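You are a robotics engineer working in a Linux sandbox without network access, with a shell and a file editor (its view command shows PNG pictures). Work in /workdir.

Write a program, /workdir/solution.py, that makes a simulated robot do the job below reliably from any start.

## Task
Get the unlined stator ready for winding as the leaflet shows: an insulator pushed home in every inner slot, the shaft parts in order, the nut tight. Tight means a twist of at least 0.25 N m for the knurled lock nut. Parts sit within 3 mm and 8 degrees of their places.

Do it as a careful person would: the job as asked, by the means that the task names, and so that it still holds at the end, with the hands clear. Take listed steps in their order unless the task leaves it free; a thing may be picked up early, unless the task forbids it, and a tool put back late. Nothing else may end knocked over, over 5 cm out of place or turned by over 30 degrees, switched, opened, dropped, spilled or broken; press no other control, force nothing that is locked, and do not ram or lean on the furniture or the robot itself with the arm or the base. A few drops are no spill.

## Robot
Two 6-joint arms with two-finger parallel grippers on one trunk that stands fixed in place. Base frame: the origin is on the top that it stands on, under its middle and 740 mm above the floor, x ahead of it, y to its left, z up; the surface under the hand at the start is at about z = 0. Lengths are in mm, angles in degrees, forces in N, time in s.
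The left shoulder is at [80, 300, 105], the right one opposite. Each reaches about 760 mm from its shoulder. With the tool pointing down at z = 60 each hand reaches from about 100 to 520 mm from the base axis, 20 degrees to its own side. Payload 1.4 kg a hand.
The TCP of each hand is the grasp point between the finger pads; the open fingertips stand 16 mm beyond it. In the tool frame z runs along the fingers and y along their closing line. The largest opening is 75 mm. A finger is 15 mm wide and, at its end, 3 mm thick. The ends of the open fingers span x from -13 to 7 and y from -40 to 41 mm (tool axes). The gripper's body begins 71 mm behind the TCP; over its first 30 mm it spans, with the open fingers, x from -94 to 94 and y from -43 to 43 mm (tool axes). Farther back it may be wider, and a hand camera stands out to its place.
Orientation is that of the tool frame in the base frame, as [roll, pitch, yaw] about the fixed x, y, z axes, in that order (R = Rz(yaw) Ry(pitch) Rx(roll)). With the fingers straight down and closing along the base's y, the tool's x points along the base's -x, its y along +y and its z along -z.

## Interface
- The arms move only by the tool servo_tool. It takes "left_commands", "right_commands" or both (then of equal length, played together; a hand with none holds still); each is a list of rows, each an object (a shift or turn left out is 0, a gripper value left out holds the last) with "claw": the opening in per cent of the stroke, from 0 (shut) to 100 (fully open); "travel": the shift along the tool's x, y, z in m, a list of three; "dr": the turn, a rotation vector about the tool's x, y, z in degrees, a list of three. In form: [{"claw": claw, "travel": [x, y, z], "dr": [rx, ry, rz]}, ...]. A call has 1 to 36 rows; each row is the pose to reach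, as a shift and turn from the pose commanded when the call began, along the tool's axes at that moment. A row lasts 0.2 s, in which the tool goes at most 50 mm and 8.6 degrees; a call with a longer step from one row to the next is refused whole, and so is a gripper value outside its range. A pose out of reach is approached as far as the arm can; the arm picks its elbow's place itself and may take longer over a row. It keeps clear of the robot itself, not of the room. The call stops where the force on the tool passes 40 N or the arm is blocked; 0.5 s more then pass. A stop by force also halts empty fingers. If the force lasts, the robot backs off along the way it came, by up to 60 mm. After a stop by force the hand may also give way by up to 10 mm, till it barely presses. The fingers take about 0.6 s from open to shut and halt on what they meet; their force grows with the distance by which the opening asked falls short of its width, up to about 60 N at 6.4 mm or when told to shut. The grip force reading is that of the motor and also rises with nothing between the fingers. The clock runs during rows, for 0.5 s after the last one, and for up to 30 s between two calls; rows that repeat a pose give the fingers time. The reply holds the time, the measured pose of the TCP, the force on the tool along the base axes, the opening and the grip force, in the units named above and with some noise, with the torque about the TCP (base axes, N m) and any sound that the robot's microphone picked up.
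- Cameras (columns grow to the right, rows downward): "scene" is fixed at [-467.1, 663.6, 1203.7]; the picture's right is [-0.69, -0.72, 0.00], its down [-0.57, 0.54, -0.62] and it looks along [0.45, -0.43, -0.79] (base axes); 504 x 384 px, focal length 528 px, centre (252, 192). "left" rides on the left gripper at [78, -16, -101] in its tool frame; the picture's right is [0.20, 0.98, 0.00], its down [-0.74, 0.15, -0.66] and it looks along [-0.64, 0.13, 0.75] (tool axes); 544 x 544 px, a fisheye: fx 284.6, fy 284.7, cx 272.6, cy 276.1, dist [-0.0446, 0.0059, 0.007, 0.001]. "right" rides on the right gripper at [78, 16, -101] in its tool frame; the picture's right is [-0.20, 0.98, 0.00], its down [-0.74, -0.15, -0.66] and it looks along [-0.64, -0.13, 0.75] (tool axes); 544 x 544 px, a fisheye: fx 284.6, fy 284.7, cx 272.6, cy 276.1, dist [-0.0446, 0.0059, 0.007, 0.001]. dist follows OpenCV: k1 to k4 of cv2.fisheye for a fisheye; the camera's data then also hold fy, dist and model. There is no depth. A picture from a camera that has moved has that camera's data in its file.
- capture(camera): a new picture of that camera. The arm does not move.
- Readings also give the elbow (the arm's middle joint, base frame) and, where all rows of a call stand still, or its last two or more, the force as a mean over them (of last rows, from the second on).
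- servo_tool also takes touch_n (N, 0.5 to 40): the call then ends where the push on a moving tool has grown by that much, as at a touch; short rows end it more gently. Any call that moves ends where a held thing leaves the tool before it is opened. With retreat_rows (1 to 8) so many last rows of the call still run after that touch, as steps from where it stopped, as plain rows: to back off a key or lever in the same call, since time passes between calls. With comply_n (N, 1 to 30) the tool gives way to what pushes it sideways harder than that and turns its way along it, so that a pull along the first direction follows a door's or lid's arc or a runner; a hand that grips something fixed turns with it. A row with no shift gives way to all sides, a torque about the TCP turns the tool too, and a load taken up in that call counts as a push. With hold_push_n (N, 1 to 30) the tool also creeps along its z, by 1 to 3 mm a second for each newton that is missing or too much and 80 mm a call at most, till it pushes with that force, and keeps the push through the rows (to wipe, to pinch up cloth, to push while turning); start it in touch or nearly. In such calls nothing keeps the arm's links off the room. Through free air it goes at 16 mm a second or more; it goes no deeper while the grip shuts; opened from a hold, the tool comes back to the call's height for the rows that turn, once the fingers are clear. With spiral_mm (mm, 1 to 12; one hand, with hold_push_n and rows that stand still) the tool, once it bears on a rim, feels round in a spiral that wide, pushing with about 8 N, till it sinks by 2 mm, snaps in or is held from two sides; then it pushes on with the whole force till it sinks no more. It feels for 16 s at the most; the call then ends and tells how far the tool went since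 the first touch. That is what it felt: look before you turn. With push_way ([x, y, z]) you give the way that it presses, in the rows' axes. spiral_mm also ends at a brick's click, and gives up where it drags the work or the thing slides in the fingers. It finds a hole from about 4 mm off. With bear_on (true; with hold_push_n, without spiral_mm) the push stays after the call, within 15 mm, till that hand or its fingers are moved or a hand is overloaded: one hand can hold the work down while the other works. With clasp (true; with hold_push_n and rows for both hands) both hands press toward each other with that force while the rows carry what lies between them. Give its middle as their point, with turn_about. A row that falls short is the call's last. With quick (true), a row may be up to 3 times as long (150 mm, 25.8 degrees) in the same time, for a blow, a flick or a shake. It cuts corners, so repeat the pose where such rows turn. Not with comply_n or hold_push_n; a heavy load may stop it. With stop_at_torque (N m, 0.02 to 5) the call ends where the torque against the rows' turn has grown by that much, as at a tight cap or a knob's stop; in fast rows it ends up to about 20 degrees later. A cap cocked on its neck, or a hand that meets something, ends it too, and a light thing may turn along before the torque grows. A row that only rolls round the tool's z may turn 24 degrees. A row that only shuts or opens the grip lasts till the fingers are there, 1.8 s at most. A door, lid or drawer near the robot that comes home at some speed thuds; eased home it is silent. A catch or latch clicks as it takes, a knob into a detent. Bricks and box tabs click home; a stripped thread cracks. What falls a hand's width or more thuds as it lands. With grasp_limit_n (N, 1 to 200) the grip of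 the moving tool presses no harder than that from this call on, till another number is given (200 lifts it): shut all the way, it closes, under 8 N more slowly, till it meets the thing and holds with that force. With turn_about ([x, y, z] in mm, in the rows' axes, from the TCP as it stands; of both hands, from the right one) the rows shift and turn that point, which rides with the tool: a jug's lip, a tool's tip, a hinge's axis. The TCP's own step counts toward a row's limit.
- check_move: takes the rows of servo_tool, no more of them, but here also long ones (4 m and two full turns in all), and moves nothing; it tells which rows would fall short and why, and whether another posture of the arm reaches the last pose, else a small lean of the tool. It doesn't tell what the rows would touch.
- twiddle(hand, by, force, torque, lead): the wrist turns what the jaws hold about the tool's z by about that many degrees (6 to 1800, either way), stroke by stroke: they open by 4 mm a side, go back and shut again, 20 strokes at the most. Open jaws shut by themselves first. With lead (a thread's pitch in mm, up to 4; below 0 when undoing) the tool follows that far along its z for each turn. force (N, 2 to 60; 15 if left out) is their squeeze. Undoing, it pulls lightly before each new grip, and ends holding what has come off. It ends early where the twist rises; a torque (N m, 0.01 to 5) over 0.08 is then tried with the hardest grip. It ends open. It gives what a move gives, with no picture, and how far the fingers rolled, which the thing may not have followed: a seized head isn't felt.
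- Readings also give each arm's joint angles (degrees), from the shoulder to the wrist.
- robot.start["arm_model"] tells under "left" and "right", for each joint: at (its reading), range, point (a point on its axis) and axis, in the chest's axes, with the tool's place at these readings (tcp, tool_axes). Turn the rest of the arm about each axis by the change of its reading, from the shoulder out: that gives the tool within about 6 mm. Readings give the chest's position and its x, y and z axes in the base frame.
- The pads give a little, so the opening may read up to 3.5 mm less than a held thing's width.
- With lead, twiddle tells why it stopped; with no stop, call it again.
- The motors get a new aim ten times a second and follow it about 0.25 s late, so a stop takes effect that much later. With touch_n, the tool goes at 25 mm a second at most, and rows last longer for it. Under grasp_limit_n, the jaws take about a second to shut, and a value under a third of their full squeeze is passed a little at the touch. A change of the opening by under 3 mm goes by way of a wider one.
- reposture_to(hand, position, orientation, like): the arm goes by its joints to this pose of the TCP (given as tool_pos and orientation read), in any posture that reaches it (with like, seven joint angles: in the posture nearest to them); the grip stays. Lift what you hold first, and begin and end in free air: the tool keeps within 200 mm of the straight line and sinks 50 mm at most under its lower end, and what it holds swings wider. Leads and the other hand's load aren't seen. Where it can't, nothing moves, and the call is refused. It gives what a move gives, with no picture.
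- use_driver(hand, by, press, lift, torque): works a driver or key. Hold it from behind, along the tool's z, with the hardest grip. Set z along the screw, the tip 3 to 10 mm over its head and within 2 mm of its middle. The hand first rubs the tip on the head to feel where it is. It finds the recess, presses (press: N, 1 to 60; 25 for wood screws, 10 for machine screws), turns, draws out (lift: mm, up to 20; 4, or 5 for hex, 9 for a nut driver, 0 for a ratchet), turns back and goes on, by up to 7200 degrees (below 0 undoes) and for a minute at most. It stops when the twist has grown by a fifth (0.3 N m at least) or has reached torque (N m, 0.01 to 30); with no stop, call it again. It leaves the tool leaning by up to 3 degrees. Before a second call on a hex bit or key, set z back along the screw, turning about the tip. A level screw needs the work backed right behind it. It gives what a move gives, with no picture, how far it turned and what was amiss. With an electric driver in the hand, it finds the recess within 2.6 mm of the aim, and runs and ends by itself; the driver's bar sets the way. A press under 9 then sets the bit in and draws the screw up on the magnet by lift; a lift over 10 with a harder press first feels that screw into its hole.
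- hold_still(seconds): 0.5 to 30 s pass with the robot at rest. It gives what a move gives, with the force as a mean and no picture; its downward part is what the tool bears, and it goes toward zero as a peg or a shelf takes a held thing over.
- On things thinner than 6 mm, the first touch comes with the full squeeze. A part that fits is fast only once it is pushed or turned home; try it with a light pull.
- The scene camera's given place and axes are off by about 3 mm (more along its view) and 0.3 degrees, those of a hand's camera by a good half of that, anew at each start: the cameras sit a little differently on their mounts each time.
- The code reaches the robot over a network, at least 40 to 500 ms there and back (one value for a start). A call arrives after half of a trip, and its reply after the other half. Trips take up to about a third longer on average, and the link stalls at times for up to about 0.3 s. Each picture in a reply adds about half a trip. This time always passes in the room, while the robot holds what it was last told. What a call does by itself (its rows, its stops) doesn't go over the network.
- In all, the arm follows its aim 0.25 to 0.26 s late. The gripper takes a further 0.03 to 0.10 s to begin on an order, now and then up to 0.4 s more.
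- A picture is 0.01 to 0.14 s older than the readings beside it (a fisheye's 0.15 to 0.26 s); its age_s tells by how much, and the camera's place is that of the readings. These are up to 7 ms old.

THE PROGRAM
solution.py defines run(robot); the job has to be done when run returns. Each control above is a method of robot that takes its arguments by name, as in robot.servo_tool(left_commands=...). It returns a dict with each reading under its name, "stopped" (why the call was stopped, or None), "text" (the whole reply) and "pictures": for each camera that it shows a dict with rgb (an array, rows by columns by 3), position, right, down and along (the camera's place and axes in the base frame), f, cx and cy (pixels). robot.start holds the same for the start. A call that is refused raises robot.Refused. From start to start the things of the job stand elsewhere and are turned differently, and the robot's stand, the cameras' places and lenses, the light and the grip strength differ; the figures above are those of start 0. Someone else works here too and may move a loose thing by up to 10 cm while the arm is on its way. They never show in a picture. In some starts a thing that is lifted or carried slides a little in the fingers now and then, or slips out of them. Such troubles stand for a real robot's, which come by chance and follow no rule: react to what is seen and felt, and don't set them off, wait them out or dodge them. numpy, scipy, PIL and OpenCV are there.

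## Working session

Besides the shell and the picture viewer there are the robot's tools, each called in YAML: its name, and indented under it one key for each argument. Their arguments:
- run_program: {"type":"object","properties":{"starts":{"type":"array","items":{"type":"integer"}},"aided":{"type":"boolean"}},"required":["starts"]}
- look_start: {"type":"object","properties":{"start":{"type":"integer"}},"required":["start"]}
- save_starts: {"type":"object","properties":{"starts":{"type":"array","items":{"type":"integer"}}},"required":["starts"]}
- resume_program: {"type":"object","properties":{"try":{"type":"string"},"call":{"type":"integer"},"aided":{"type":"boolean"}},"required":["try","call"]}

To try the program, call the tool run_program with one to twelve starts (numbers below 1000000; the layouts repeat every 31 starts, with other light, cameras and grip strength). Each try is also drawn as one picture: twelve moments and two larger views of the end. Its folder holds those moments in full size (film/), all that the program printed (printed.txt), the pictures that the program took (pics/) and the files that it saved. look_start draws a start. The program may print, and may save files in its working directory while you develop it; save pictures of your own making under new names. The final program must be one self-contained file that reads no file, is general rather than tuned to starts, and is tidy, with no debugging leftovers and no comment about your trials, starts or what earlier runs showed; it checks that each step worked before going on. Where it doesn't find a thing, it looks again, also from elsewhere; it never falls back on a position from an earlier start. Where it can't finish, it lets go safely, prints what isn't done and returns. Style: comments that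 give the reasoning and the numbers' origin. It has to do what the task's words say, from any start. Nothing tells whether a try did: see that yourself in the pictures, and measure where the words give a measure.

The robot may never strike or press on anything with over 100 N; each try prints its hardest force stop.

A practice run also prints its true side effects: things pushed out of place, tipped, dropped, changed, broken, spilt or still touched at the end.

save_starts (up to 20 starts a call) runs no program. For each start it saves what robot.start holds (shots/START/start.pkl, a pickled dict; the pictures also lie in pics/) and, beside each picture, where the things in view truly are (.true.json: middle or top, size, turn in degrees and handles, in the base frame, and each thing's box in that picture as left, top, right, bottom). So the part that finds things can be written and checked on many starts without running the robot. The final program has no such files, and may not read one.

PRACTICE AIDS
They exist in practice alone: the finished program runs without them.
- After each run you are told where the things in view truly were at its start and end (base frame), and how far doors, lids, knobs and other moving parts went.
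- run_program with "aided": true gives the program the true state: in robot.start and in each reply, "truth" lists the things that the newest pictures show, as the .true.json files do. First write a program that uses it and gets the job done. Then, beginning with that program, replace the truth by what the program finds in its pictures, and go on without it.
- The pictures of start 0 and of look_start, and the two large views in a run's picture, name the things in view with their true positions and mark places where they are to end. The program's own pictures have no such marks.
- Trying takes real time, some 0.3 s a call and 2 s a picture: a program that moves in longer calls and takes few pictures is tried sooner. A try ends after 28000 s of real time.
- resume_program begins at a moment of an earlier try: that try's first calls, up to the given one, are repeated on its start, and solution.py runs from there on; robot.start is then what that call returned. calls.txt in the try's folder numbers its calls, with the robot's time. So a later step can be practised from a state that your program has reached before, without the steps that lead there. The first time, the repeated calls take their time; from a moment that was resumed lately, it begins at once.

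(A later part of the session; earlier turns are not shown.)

```bash
cd /workdir; cat tmp/o0.txt; pgrep -af python | head; wc -l src/*.py; cat mk.sh
```

```text
030_start74 36s 112s [] min 0.73 [] [('insul', 140, [(0.55, [244.0, 18.0, 11.0]), (0.5, [214.0, 17.0, 11.0]), (0.49, [228.0, 235.0, 11.0])]), ('lock ', 40, []), ('black', 40, [])]
030_start64 119s 103s [] min 0.64 [] [('insul', 140, [(0.53, [241.0, 319.0, 11.0]), (0.49, [227.0, -356.0, 11.0])]), ('lock ', 40, []), ('black', 40, [])]
   162 src/a_geometry.py
   123 src/b_shapes.py
   172 src/c_vision.py
   205 src/d_parts.py
   232 src/e_arm.py
    65 src/f_calibrate.py
   443 src/g_scene.py
   500 src/h_plan.py
   673 src/i_job.py
  2575 total
#!/bin/sh
# usage: mk.sh [dev files...]   (no arguments: the clean final build)
cd /workdir
if [ $# -eq 0 ]; then cat src/*.py | grep -v '#DBG$' > solution.py; else cat src/*.py "$@" > solution.py; fi
python3 -c "import ast;ast.parse(open('solution.py').read())" && wc -l solution.py
```

```bash
cd /workdir; cat src/i_job.py
```

```text
# --------------------------------------------------------------------- job

# Postures from which a hand's camera sees all of its half of the bench, with the hand over 200 mm up.
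SURVEY = np.array([(0, 0, 85, 80, 90, 0), (40, 0, 85, 80, 90, 0), (62, 0, 85, 84, 85, 85), (25, 10, 75, 84, 85, 85),
                   (-15, 10, 75, 84, 85, 85), (-55, 10, 75, 84, 85, 85), (-85, -12, 96, 84, 90, -85),
                   (-45, -12, 96, 84, 90, -85), (-5, -12, 96, 84, 90, -85), (35, -12, 96, 84, 90, -85),
                   (70, -12, 96, 84, 90, -85), (15, -25, 108, 86, 90, 0), (-50, -10, 92, 84, 90, 0)], float)
# Yaw, roll and least pitch of the hand for looking at one place from several sides.
VANTAGES = [(-80, -10, 20), (-60, 12, 15), (0, 0, 40), (0, 0, 18), (60, -12, 15), (80, 10, 20)]
NUT_TURNS = 8.0                        # the nut has 9 mm to go on a pitch of 1.5 mm; the rest is to spare
TIGHT = 0.42                           # N m: the task's 0.25 and what the friction in the reading may vary
PATIENCE = 30                          # steps without progress; a part that is regrasped thrice takes eight


def vantages(arm, point, lowest, kinds=VANTAGES):
    """Postures that have this point in the middle of the picture, with the tool no lower than that."""
    postures, bearing = [], heading(point - shoulder(arm.side))
    for yaw, roll, least in kinds:
        for pitch, distance in itertools.product(range(least, 61, 6), range(125, 300, 20)):
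            R = rot_z(bearing) @ rot_y(-pitch) @ rot_x(roll) @ rot_z(yaw) @ DOWN
            tool = Pose(point - R @ [25, 0, distance], R)
            if tool.p[2] > lowest and distance < 129 + 4 * (pitch - least) and arm.room(arm.solve(tool)) > 3:
                postures.append(arm.solve(tool))
                break
    return postures


class Job:
    def __init__(self, robot):
        self.arms = [Arm(robot, "left"), Arm(robot, "right")]
        self.scene = self.planner = None
        self.arm = self.arms[0]            # the one at work; the other is parked
        self.held = None                   # the step whose part is in the hand
        self.inspected = self.slots_checked = self.tight = False
        self.disturbed = False             # whether a hand has been among the cuffs for a fallen insulator
        self.pushes = collections.Counter()        # how often each slot's insulator has been pushed
        self.idle = 0                      # steps since the job last got on

    # ---- getting about

    def go(self, goal, rest=2):
        """Take the working arm, with what it holds, clear of everything to these joint angles."""
        arm, cloud, load = self.arm, self.scene.obstacles(), self.held and self.held.load
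        way = None if goal is None else route(arm, arm.angles, goal, cloud, load)
        if way is None and goal is not None:
            legs = route(arm, arm.angles, PARK, cloud, load), route(arm, PARK, goal, cloud, load)
            way = None if None in legs else legs[0] + legs[1]
        if way is None:
            raise NoWay(f"the {arm.name} hand has no clear way")
        arm.travel(way, rest)

    def change_to(self, arm):
        if arm is not self.arm:
            self.go(PARK, 0)
            self.arm = arm

    # ---- looking

    @staticmethod
    def sweep(arm, postures):
        """Views from those of these high postures that the arm can get to. It ends parked."""
        views = []
        for angles in postures:
            with contextlib.suppress(NoWay):
                arm.travel([angles], 2)
                views.append(arm.look())
        arm.travel([PARK])
        return views

    def survey(self):
        """Find the stator, learn the arms' errors from how it shows, and find all the parts."""
        # Straight up at first, then pitched outward, as the wrist can't stay upright any higher.
        for arm in self.arms:
            up = [raised(arm, arm.tool, height) for height in (25, 55, 85)]
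            arm.travel(up + [PARK] * (arm is not self.arm))
        views = [view for arm in self.arms for view in self.sweep(arm, SURVEY)]
        stator = learn(self.arms, None, views)
        if stator is None:
            raise Mishap("the stator is nowhere to be seen")
        for arm in self.arms:
            if norm((stator.p - shoulder(arm.side))[:2]) < 680:
                views += self.sweep(arm, vantages(arm, stator.p + CORE_TOP * UP, 200))
                stator = learn(self.arms, stator, views)
        self.scene = Scene(stator)
        # An arm that has hardly seen the stator is still degrees out, and is left parked.
        sightings = collections.Counter(view.arm for view in views if view.sighting is not None)
        log('sightings', [sightings[arm] for arm in self.arms], 'stator', self.scene.stator.p)  #DBG
        self.arms = [arm for arm in self.arms if sightings[arm] >= 4]
        if not self.arms:
            raise Mishap("the stator shows in too few pictures")
        self.arm, self.planner = self.arms[0], Planner(self.scene, self.arms)
        views = [view for view in views if view.arm in self.arms]
        self.scene.map_bench(views)
        self.scene.search(views)

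    def tour(self, point, lowest, count=3):
        """Views of a point from several sides."""
        views = []
        for kinds in (VANTAGES[1::2], VANTAGES[::2]):
            for angles in vantages(self.arm, point, lowest, kinds):
                if len(views) < count:
                    with contextlib.suppress(NoWay):
                        self.go(angles)
                        views.append(self.arm.look())
        return views

    def seek(self, thing, point):
        """Look round this point of the bench for a thing that isn't where it should be."""
        scene, self.arm.claw = self.scene, 75.0
        views, known = self.tour(point * [1, 1, 0], 105), thing in scene.things
        if known:
            if len(scene.best_views(views, thing.middle, 2)) < 2:
                # Its place is hidden from here, so nothing speaks against what was seen before.
                thing.doubted = True
                return
            scene.things.remove(thing)
        others = list(scene.things)
        scene.update(views)
        found = min((new for new in scene.things if new.shape is thing.shape and new not in others),
                    key=lambda new: norm(new.middle - point), default=None)
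        thing.doubted = found is not None and norm(found.middle - thing.middle) < 8
        if known and not thing.doubted:
            scene.shun(thing.middle)
            scene.mirages += [(thing.shape, thing.middle)] * (found is None)
        if found is not None:
            log('found', found.shape.name, found.middle, found.pose.R[2, 2], found.floor, found.match)  #DBG
            # It keeps its record, so that what has failed with it isn't tried again and again.
            thing.pose, thing.floor = found.pose, found.floor
            scene.things[scene.things.index(found)] = thing

    def look_everywhere(self, shape):
        """Survey the bench again. What was known of this kind of part is in doubt, so it has to be found anew."""
        views, self.idle = [], self.idle + PATIENCE // 4
        for arm in sorted(self.arms, key=lambda arm: arm is not self.arm):
            self.change_to(arm)
            arm.claw = 75.0
            self.go(PARK, 0)
            views += self.sweep(arm, SURVEY)
        self.scene.things = [thing for thing in self.scene.things if thing.shape is not shape or thing.astray]
        self.scene.update(views)

    def inspect(self):
        """See from several sides where the stator stands now, and what is in it and on it."""
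        scene, yaw, places = self.scene, heading(self.scene.stator.R[:, 0]), []
        if self.held is None:
            self.change_to(min(self.arms, key=lambda arm: norm(shoulder(arm.side) - scene.stator.p) - 120 * (arm is self.arm)))
            self.arm.claw = 75.0
        unaccounted = self.held is None and scene.missing(INSULATOR) + self.disturbed > 0
        views = self.tour(scene.stator.p + CORE_TOP * UP, 200, 6 if unaccounted else 3)
        for view in views:
            reckoned = view.pose
            found = scene.stator if lock_on_stator(view, scene.stator) else search_stator(view)
            if found is not None:
                found = reckoned * view.pose.inv() * found
                places.append([*found.out(CORE_TOP * UP)[:2], yaw + wrap(heading(found.R[:, 0]) - yaw, SLOT_STEP)])
            view.pose = reckoned
        if not places:
            raise Mishap("the stator is nowhere to be seen")
        shift, turn = stator_frame(np.mean(places, 0)).apart(scene.stator)
        log('inspect', len(views), np.array(places) - [*scene.stator.p[:2], yaw])  #DBG
        if shift > 2.0 or turn > 1.5:
            scene.stator = stator_frame(np.mean(places, 0))
        views = [view for view in views if lock_on_stator(view, scene.stator)]
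        for view in views: spy(view, NUT, scene.seat(GUARD), 'inspect')  #DBG
        if len(views) >= 2:
            scene.take_stock(views, self.held is not None)
        self.inspected, self.disturbed = True, False
        return views

    def sight_stator(self, view):
        """Lock a view on the stator. Gives the map from the scene to the arm's own reckoning there.

        If the hand hides too much of it, the reckoning alone is good to a millimetre after an inspection.
        """
        reckoned = view.pose
        if lock_on_stator(view, self.scene.stator):
            log('lock', len(view.eyelets[0]), (reckoned * view.pose.inv()).out(self.scene.stator.p + CORE_TOP * UP) - self.scene.stator.p - CORE_TOP * UP)  #DBG
        elif not self.inspected:
            self.inspect()
            raise Mishap("the stator didn't show where it was, and has been looked at again")
        return reckoned * view.pose.inv()

    def hover(self, tool):
        """Come down beside the shaft, having seen from above it that the stator is still there. Gives the view."""
        self.go(raised(self.arm, tool, 45), 1)
        self.sight_stator(self.arm.look())
        self.go(raised(self.arm, tool))
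        return self.arm.look()

    def sight_load(self, view):
        """See how the part sits in the jaws."""
        step, shape = self.held, self.held.thing.shape
        tool = view.pose * view.arm.model.seat.inv()
        spy(view, shape, tool * step.tool.inv(), 'prior')  #DBG
        part = fit_in_jaws(view, shape, tool * step.tool.inv(), tool, tool.out(PINCH))
        spy(view, shape, part, 'hand')  #DBG
        if shape is PLATE:
            turn, clarity = notch_turn(view, part)
            log('notches', turn, clarity)  #DBG
            part = turned(part, turn * (clarity > 0.3))
        step.tool = part.inv() * tool

    def check_load(self, view):
        """Make sure that the part is still held so that it can be fitted."""
        if self.holds_well():
            self.sight_load(view)
        if not self.holds_well() or self.held.slid:
            raise Mishap(f"the {self.held.thing.shape.name} has moved in the jaws")

    # ---- taking and putting down

    def holds_well(self, width=None):
        """Whether the jaws span the part as planned. The pads give, so they read up to 3.5 mm less."""
        return -4.5 < self.arm.opening - (width or self.held.grasp.width) < 2.0

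    def pick(self, step):
        """Take the step's part, unless a close look shows that it has to be planned anew."""
        arm, thing, grasp, shape = step.arm, step.thing, step.grasp, step.thing.shape
        self.change_to(arm)
        cloud, gap = self.scene.obstacles(thing), 0.5 - self.planner.daring
        _, tool, near, far = self.planner.on_bench(step.hold, shape, thing.pose, thing.floor, cloud, 3.0, gap + 2)
        arm.claw = grasp.opening
        self.go(overlook(arm, tool.moved(far), grasp.opening, cloud))
        before, view = thing.pose, arm.look()
        if thing.astray:
            # Among the cuffs, one view tells less than the inspection has.
            thing.pose, self.disturbed = self.sight_stator(view) * thing.pose, True
        seen = thing.astray or self.scene.confirm(thing, view)
        spy(view, shape, thing.pose, 'pick')  #DBG
        log('close look', seen, pose_miss(thing.pose, before))  #DBG
        if not seen and not thing.doubted:
            self.seek(thing, thing.middle)
            return
        tool = thing.pose * before.inv() * tool
        shift, turn = thing.pose.apart(before)
        if shift > 10 or turn > 20 or self.planner.ease(arm, [tool, tool.moved(near)], grasp.opening, cloud, 0.5, gap) is None:
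            return
        if arm.tool.apart(tool)[1] > 8:
            self.go(raised(arm, tool.moved(far)), 0)
        arm.settle(tool, 0.7 * near, 1.4)
        makeshift = isinstance(grasp, Makeshift)
        if makeshift:
            # Closing slowly lets the part turn square to the jaws, where a fast grip may squeeze it out.
            arm.grip(0, grasp_limit_n=4)
        arm.grip(0, grasp_limit_n=25 if shape is INSULATOR else 40)
        log('width', arm.opening, grasp.width)  #DBG
        if not (arm.opening > 8 if makeshift else self.holds_well(grasp.width)):
            if arm.opening < 3 and not seen:
                self.scene.mirages.append((shape, thing.middle))
                self.scene.things.remove(thing)
            arm.grip(grasp.opening)
            arm.shift(near)
            if not thing.astray:
                self.seek(thing, thing.middle)
            raise Mishap(f"the jaws didn't close on the {shape.name}")
        self.scene.things.remove(thing)
        self.planner.failed[thing, step.hold] -= 1
        # The part is held as far off as the hand stood, except across the jaws, which centre it.
        off = tool.inv() * arm.tool
        self.held, step.tool = step, grasp.tool * Pose(off.p * [1, 0, 1], off.R)
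        if shape is PLATE and thing.upright:
            step.tool = Pose([0, 0, 0], rot_z(-notch_turn(view, tool * grasp.tool.inv())[0])) * step.tool
        arm.burden, self.inspected, thing.doubted = WEIGHTS[shape], False, False
        arm.shift(near, 5)

    def tow(self, thing):
        """Draw a flat ring out of a spot that is too tight for the open jaws."""
        arm, tool, shift = self.planner.tow_hold(thing)
        log('tow', arm.name, tool.p, tool.R[:, 2], shift)  #DBG
        self.change_to(arm)
        arm.grip(0)
        self.go(raised(arm, tool, 30))
        arm.settle(tool.moved(6 * UP), 12 * UP, 2.0)
        tools = [tool.moved(3 * UP), tool] + [tool.moved(share * shift) for share in np.linspace(0, 1, 12)]
        arm.press(tools, [0 * UP] * 2 + [-1.5 * UP] * 12, FINGERTIP.mean(0), 2)
        log('towed', pose_miss(arm.tool, tools[-1]))  #DBG
        thing.pose = thing.pose.moved(shift)
        arm.shift(25 * UP)

    def let_go(self, opening):
        self.held, self.arm.burden = None, 0.0
        self.arm.grip(opening)

    def shelve(self):
        """Give up on what the held part was to do: it goes back on the bench."""
< truncated lines 286-355 >
...gle)) if wiggle else part
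                log('wiggled', slot.p[2] - part.p[2])  #DBG
            if slot.p[2] - part.p[2] > 3.5:
                part = self.bear([mouth.moved(-down * UP) for down in (6, 8, INSERT_DEPTH, INSERT_DEPTH)], [-UP] * 4)
                log('down', pose_miss(slot.inv() * part, Pose([0, 0, 0])))  #DBG
            if slot.p[2] - part.p[2] > INSERT_DEPTH - 1.5:
                break
        return slot.p[2] - part.p[2]

    def line_slot(self):
        arm, step, k = self.arm, self.held, self.held.target
        view = self.hover(self.scene.slot(k).moved(HOVER * UP) * step.tool)
        slot = self.sight_stator(view) * self.scene.slot(k)
        self.check_load(view)
        depth = self.lead_down(slot, self.feel_in(slot))
        if depth < INSERT_DEPTH - 2.5:
            # Stuck on the face, it shows by how much it sits higher in the jaws; the hand gives by 1 mm.
            if 1 < depth < 4.5:
                step.tool = step.tool.moved(-min(depth - 1, 2.5) * UP)
            raise Mishap(f"the insulator didn't go into slot {k}")
        self.let_go(step.grasp.width + 6)
        self.scene.lined.add(k)
        self.scene.proud.add(k)
        arm.shift(18 * UP)
        self.push_home(k, slot)

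    def push_home(self, k, slot=None):
        """Press on the cuff with the fingertips. slot is its place as the working arm has just seen it."""
        self.pushes[k] += 1
        arm, home = self.planner.push_hold(k, self.arm)
        if arm is None:
            raise NoWay(f"slot {k} is out of reach")
        fresh = slot is not None and arm is self.arm
        self.change_to(arm)
        arm.claw = PUSH_OPENING
        if not fresh:
            slot = self.sight_stator(self.hover(self.scene.slot(k).moved(HOVER * UP) * home)) * self.scene.slot(k)
        home = slot * home
        if arm.tool.apart(home)[1] > 25:
            self.go(raised(arm, home, 25), 0)
        arm.follow(arm.line(arm.tool, home.moved(18 * UP), 8), 2)
        arm.press([home.moved(h * UP) for h in (14, 10, 6, 3, 0, 0, 0, 0)], [-f * UP for f in (0, 0, 0, 0, 1, 3, 6, 8)],
                  FINGERTIP.mean(0))
        sunk = home.p[2] - arm.tool.p[2]
        log('pushed', pose_miss(slot.inv() * arm.tool, slot.inv() * home)[:3], math.degrees(math.acos(min(1, -home.R[2, 2]))), 'left', -sunk)  #DBG
        arm.follow(arm.line(home, home.moved(20 * UP), 7))
        # The hand gives by about 1.5 mm under these 8 N; with no cuff under it, it would go on by over 5 mm.
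        if -0.7 < sunk < 4.5:
            self.scene.proud.discard(k)
        else:
            self.inspect()

    def thread(self):
        """Put a shaft part over the shaft's top and lead it down to its seat."""
        arm, step, shape = self.arm, self.held, self.held.thing.shape
        costs = self.planner.on_shaft(arm, step.tool, shape, np.arange(SLOTS) * SLOT_STEP)
        if not costs:
            raise Mishap(f"the {shape.name} can't be threaded on with this grasp")
        turn = min(costs, key=costs.get)
        if shape is NUT:
            # It starts as far anticlockwise as it can, for a long first stroke.
            turns = self.planner.stroke(arm, step.tool, SHAFT_TOP + 3) or [turn]
            turn = max(costs, key=lambda turn: wrap(turn - np.mean(turns)) - 20 * costs[turn])
        top = turned(self.scene.stator, turn).moved(SHAFT_TOP * UP)
        self.go(arm.solve(top.moved(20 * UP) * step.tool))
        view = arm.look()
        top = self.sight_stator(view) * top
        self.check_load(view)
        if shape is NUT:
            return self.start_nut(top, (turn - turns[-1] + 20) % 360 - 20)
        depth = top.p[2] - self.feel_in(top).p[2]
        travel = SHAFT_TOP - self.scene.seat(shape).p[2]
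        while depth < travel - 1.0:
            aim = min(travel, depth + 12)
            part = self.bear([top.moved(-down * UP) for down in np.linspace(depth, aim, 5)[1:]], [-UP] * 4, 2)
            log('lower', aim, pose_miss(top.inv() * part, Pose([0, 0, 0])))  #DBG
            if top.p[2] - part.p[2] < aim - 1.5:
                stir = [1.5 * polar(1.0, angle) - 2 * UP for angle in range(0, 720, 60)] + [-2 * UP]
                part = self.bear([part.moved(-UP)] * len(stir), stir)
                log('stir', pose_miss(top.inv() * part, Pose([0, 0, 0])))  #DBG
            if top.p[2] - part.p[2] < depth + 1:
                break
            depth = top.p[2] - part.p[2]
        # The part may have slid in the jaws by some millimetres.
        if depth < travel - 4:
            arm.shift((depth + 10) * UP)
            raise Mishap(f"the {shape.name} didn't go down the shaft")
        for _ in range(3 * (shape is PLATE)):
            view = arm.look()
            lock_on_stator(view, self.scene.stator)
            turn, clarity = notch_turn(view, self.scene.seat(PLATE))
            log('notches at seat', turn, clarity)  #DBG
            if abs(turn) < 2.5 or clarity < 0.3:
                break
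            part = self.bear([turned(part, -turn)] * 2, [-UP] * 2)
        self.let_go(step.grasp.width + 4)
        self.scene.stack.append(shape)
        arm.shift((travel + 10) * UP, 10)

    def start_nut(self, top, sweep):
        """Set the nut on the shaft's top, turn it clockwise by sweep under a light push, and try it with a pull."""
        arm = self.arm
        arm.settle(top.moved(2 * UP) * self.held.tool, 8 * UP, 1.1)
        self.bear([top] * 4, [-push * UP for push in range(4)], 2)
        parts = [turned(top, -turn) for turn in np.linspace(0, sweep, math.ceil(abs(sweep) / 6) + 1)]
        low = self.bear(parts, [-3 * UP] * len(parts), 2).p[2]
        lifted = self.bear(parts[-1:] * 3, [0 * UP, 2 * UP, 4 * UP], 2).p[2] - low
        log('nut started', sweep, low - top.p[2], 'lifted', lifted)  #DBG
        # Under these 4 N the hand gives by up to 2 mm, and it rises by 9 mm with a loose nut.
        if lifted > 4.0:
            raise Mishap("the nut's thread didn't take")
        self.bear(parts[-1:] * 2, [-UP] * 2)
        self.let_go(48)
        self.scene.stack.append(NUT)
        arm.shift(20 * UP)

    def wind(self, tools, down):
        """Turn the nut through these tool poses under a push. Gives the twist against that, friction included."""
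        try:
            self.arm.press(tools, [-down * UP] * len(tools), PINCH, 2)
        except Mishap:
            # Jaws that slip round a seated nut are reported as having lost it.
            if "left the tool" not in str(self.arm.reply["stopped"]):
                raise
            return math.inf
        return self.arm.torque[2]

    def tighten(self):
        """Run the nut down in strokes, with so light a grip that the jaws slip when it seats; then pull it tight."""
        arm, tool, turns = self.planner.nut_hold(self.arm)
        if len(turns) < 5:
            raise Mishap("there is no room to turn the nut")
        self.change_to(arm)
        arm.claw, middle = 48.0, len(turns) // 2
        self.go(raised(arm, turned(self.scene.stator, turns[middle]).moved(NUT_GRIP_LEVEL * UP) * tool, 34))
        base = self.sight_stator(arm.look()) * self.scene.stator.moved(NUT_GRIP_LEVEL * UP)
        tools = [turned(base, turn) * tool for turn in turns]
        arm.settle(tools[middle], 20 * UP, 2.0)
        at, idle, seated = middle, [], False
        for _ in range(math.ceil(NUT_TURNS * 360 / (turns[0] - turns[-1]))):
            arm.follow([arm.solve(tool) for tool in tools[at::-1]], 2)
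            if arm.adrift:
                arm.settle(tools[0], 4 * UP, 2.0)
            at = 0
            arm.grip(0, grasp_limit_n=60 if seated else 15)
            if not self.holds_well(2 * NUT.radius):
                arm.grip(48)
                self.scene.stack.remove(NUT)
                raise Mishap("the nut isn't on the shaft")
            # Seated, the thread stiffens by 0.025 N m a degree, so it is turned on by one step of 6 degrees
            # at a time. A push of 15 N keeps the stator from turning along.
            was_seated, rising = seated, 0
            while at < len(tools) - 1 and seated == was_seated and not self.tight:
                last = min(len(tools) - 1, at + (1 if seated else 9))
                twist, at = self.wind(tools[at + 1:last + 1], 15 if seated else 3), last
                friction = np.median(idle) if len(idle) > 2 else 0.08
                log('wind', at, seated, twist, friction, arm.tool.p - tools[at].p, arm.opening)  #DBG
                if not seated:
                    idle.append(twist)
                    seated = twist > friction + 0.1
                elif twist < math.inf:
                    rising += twist > friction + 0.3
                    self.tight = twist > friction + TIGHT or rising > 2
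            if was_seated:
                arm.press([tools[at]], [0 * UP], PINCH)
                # A whole stroke without a rise shows that it was only the arm's friction.
                seated = twist > friction + 0.1
            arm.grip(48)
            if self.tight:
                break
        arm.shift(30 * UP)
        match, rise = rise_over(self.inspect(), NUT, self.scene.seat(NUT), np.arange(-3, 12, 0.25))
        log('nut height', match, rise)  #DBG
        if not self.tight or match > LIKELY and rise > 2:
            self.tight = False
            raise Mishap("the nut isn't down on the collar")

    # ---- the whole

    def undone(self):
        """What is still to be done, in its order."""
        empty = SLOTS - len(self.scene.lined) if self.scene else SLOTS
        return [f"line {empty} of the slots"] * (empty > 0) + ["push the insulators home"] * bool(empty or self.scene.proud) \
            + [f"put on the {shape.name}" for shape in SHAFT_PARTS[len(self.scene.stack) if self.scene else 0:]] \
            + ["tighten the nut"] * (not self.tight)

    def to_push(self):
        """The slots whose insulators stand proud, unless three pushes haven't changed that."""
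        return [k for k in self.scene.proud if self.pushes[k] < 3]

    def fetch(self, shape):
        known = [thing for thing in self.scene.things if thing.shape is shape]
        if not known:
            self.inspect()
            if self.scene.missing(shape) > 0:
                self.look_everywhere(shape)
            if self.scene.missing(shape) > 0 and not any(thing.shape is shape for thing in self.scene.things):
                self.scene.mirages = []
                raise Mishap(f"no {shape.name} is to be seen")
            return
        step = self.planner.next_step(shape, self.arm)
        # A tall part would fall over if it were towed.
        if shape.radius > shape.height and known[0].upright and self.planner.misses(known[0]) % 3 == (2 if step else 0):
            self.planner.failed[known[0], None] += 1
            return self.tow(known[0])
        if step is None:
            self.look_everywhere(shape)
            raise Mishap(f"no {shape.name} is within reach")
        log_step(self, step)  #DBG
        step.thing.failures += 1
        self.planner.failed[step.thing, step.hold] += 1
        self.pick(step)

    def deliver(self):
        step = self.held
        if step.tries >= 3 or step.target in self.scene.lined:
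            self.shelve()
        step.tries += 1
        if isinstance(step.target, Pose):
            self.put_down()
        elif step.target is None:
            self.thread()
        else:
            self.line_slot()

    def advance(self):
        """Do the next thing that has to be done."""
        scene = self.scene
        if self.held is None: checkpoint(self)  #DBG
        if self.held is not None:
            self.deliver()
        elif self.disturbed:
            self.inspect()
        elif self.to_push():
            self.push_home(min(self.to_push()))
        elif len(scene.lined) < SLOTS or any(thing.astray for thing in scene.things):
            self.fetch(INSULATOR)
            self.slots_checked = False
        elif not self.slots_checked:
            self.inspect()
            self.slots_checked = not self.to_push()
        elif len(scene.stack) < len(SHAFT_PARTS):
            self.fetch(SHAFT_PARTS[len(scene.stack)])
        else:
            self.tighten()

    def back_off(self):
        """Rise from where the hand has got to: clear of the shaft if it holds a ring that may be on it."""
        arm = self.arm
        on_shaft = norm((arm.tool.out(PINCH) - self.scene.stator.p)[:2]) < 20
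        height = max(SHAFT_TOP + 45 - arm.tool.p[2], 0) if on_shaft else 24.0 * (arm.tool.p[2] < 130)
        steps = [raised(arm, arm.tool, h) for h in np.arange(6, height + 1, 6)]
        if steps and steps[0] is not None:
            arm.follow([angles for angles in steps if angles is not None])

    def recover(self):
        """After a mishap, back off and find out what has become of the part."""
        arm, step = self.arm, self.held
        if step is None:
            if arm.claw == 0:
                arm.grip(min(75.0, arm.opening + 12))
            self.back_off()
            return
        arm.grip(0)
        place = arm.tool.p
        if arm.opening < 3:
            self.let_go(4)
            self.back_off()
            if norm((place - self.scene.stator.p)[:2]) < CORE_RADIUS + 30:
                self.scene.update(self.inspect())
            else:
                self.seek(step.thing, place)
            return
        self.back_off()
        if not self.holds_well() or step.slid or isinstance(step.target, Pose):
            self.shelve()

    def work(self):
        """Go on until all is done, or until nothing has come of many steps in a row."""
        self.survey()
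        self.carry_on()

    def carry_on(self):
        best = 0
        while not self.tight and self.idle <= PATIENCE:
            try:
                self.advance()
            except Mishap as mishap:
                print(mishap)
                log('MISHAP', mishap)  #DBG
                # A move that was given up before it began has cost little, and rules out only one of many holds.
                self.idle -= 0.6 * isinstance(mishap, NoWay)
                with contextlib.suppress(Mishap):
                    self.recover()
            done = len(self.scene.lined) + len(self.scene.stack)
            best, self.idle = max(best, done), (self.idle + 1) * (done <= best)

    def finish(self):
        """Put down what is still held, and take the hands clear."""
        if self.held is not None:
            with contextlib.suppress(Mishap):
                self.shelve()
                self.put_down()
        if self.held is not None:
            self.let_go(75.0)
        if self.scene is not None:
            with contextlib.suppress(Mishap):
                self.back_off()
                self.go(PARK, 0)


def run(robot):
    job = Job(robot)
    try:
        job.work()
    except Mishap as mishap:
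        print(mishap)
    job.finish()
    print("Not done: " + "; ".join(job.undone()) if job.undone() else "The stator is ready for winding.")
```

```bash
cd /workdir; sed -n 284,357p src/i_job.py
```

```text
    def shelve(self):
        """Give up on what the held part was to do: it goes back on the bench."""
        step = self.held
        self.planner.failed[step.hold, step.target] += step.tries
        if isinstance(step.target, Pose):
            self.scene.shun(step.target.out(step.thing.shape.middle))
            step.thing.chain = []
        plan = (self.planner.rescue if isinstance(step.grasp, Makeshift) else self.planner.relay)(step.thing, step.hold)
        step.target, step.tries = step.thing.pose if plan is None else plan.target, 0

    def put_down(self):
        """Set the part on the bench, level, for another grasp."""
        arm, step, shape = self.arm, self.held, self.held.thing.shape
        makeshift, cloud = isinstance(step.grasp, Makeshift), self.scene.obstacles(step.thing)
        floor = 0 if makeshift else round(step.target.out(shape.corners)[:, 2].min())
        way = self.planner.on_bench(step.hold, shape, step.target, floor, cloud, 0.5, -3.0)
        if way is None:
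            raise Mishap(f"there is no room to put the {shape.name} down")
        part = way.tool * step.grasp.tool.inv()
        self.go(raised(arm, way.tool.moved(way.far)))
        if self.holds_well() and not makeshift:
            self.sight_load(arm.look())
        tool = part * step.tool
        if self.planner.ease(arm, [tool, tool.moved(way.near)], step.grasp.opening, cloud, 0.5, -3.0) is None:
            tool = way.tool
        arm.settle(tool.moved(way.near / 3), 0.4 * way.near, 2.0)
        arm.press([tool.moved(h * UP) for h in (5, 2, 0, 0, 0)], [-f * UP for f in (0, 0, 0, 1, 2)], step.tool.into([0, 0, 0]))
        shift = (arm.tool.p - tool.p) * [1, 1, 0]
        log('put down', pose_miss(arm.tool, tool))  #DBG
        arm.press([tool], [0 * UP], PINCH)
        self.let_go(max(step.grasp.opening, arm.opening + 14))
        step.thing.pose, step.thing.floor = part.moved(shift), floor
        self.scene.things.append(step.thing)
        arm.shift(way.near)
        if makeshift:
            self.seek(step.thing, step.thing.middle)

    # ---- fitting

    def bear(self, parts, forces, rest=1):
        """Lead the held part through these poses with these forces on its foot. Gives where it gets to."""
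        step = self.held
        self.arm.press([part * step.tool for part in parts], forces, step.tool.into([-4, 0, 0]), rest)
        return self.arm.tool * step.tool.inv()

    def feel_in(self, mouth):
        """Dip the tilted part's toe in, slide it along till it is caught, and bring the part upright.

        This finds a hole that is 2 mm off, with forces of 2 N at the most. Gives where the part gets to.
        """
        shape = self.held.thing.shape
        ahead, dip = (-mouth.R[:, 0], 3.0) if shape is INSULATOR else (mouth.R[:, 0], 2.5)
        self.arm.settle(tilted(shape, mouth, TILT, SLIDE, -2) * self.held.tool, 10 * UP, 1.1)
        ways = [(TILT, SLIDE, depth) for depth in (0, dip - 1.5, dip)] + [(TILT, slide, dip) for slide in (4, 2, 0.5, 0.5)] \
            + [(tilt, 0.3, dip) for tilt in (8, 5, 2, 0, 0)]
        forces = [0 * UP, 0 * UP, -UP] + [push * ahead - UP for push in (0.3, 0.6, 1, 1.5)] + [ahead - 2 * UP] * 5
        part = self.bear([tilted(shape, mouth, *way) for way in ways], forces)
        log('upright', pose_miss(mouth.inv() * part, Pose([0, 0, 0])))  #DBG
        return part

    def lead_down(self, slot, part):
        """Lead an insulator whose toe is caught down into its slot. Gives how deep it gets."""
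        toe = Pose([-TEARDROP_LENGTH, 0, 0])
        for swing in (0, 8, 12):
            # Beyond a millimetre of slack, the slot tells better than the picture how the part sits in the jaws.
            off = (part.p - slot.p) * [1, 1, 0]
            mouth = slot.moved(off * max(0.0, 1 - 1 / (norm(off) + 1e-6)))
            if swing:
                # A turn about the narrow end brings the wide end over the slot.
                wiggle = [(turned(mouth * toe, yaw) * toe.inv()).moved(-5.5 * UP) for yaw in swing * np.sin(np.linspace(0, 2 * math.pi, 13))]
                wiggle = [pose for pose in wiggle if self.arm.room(self.arm.solve(pose * self.held.tool)) > 0]
                part = self.bear(wiggle, [-2 * UP] * len(wiggle)) if wiggle else part
                log('wiggled', slot.p[2] - part.p[2])  #DBG
            if slot.p[2] - part.p[2] > 3.5:
```

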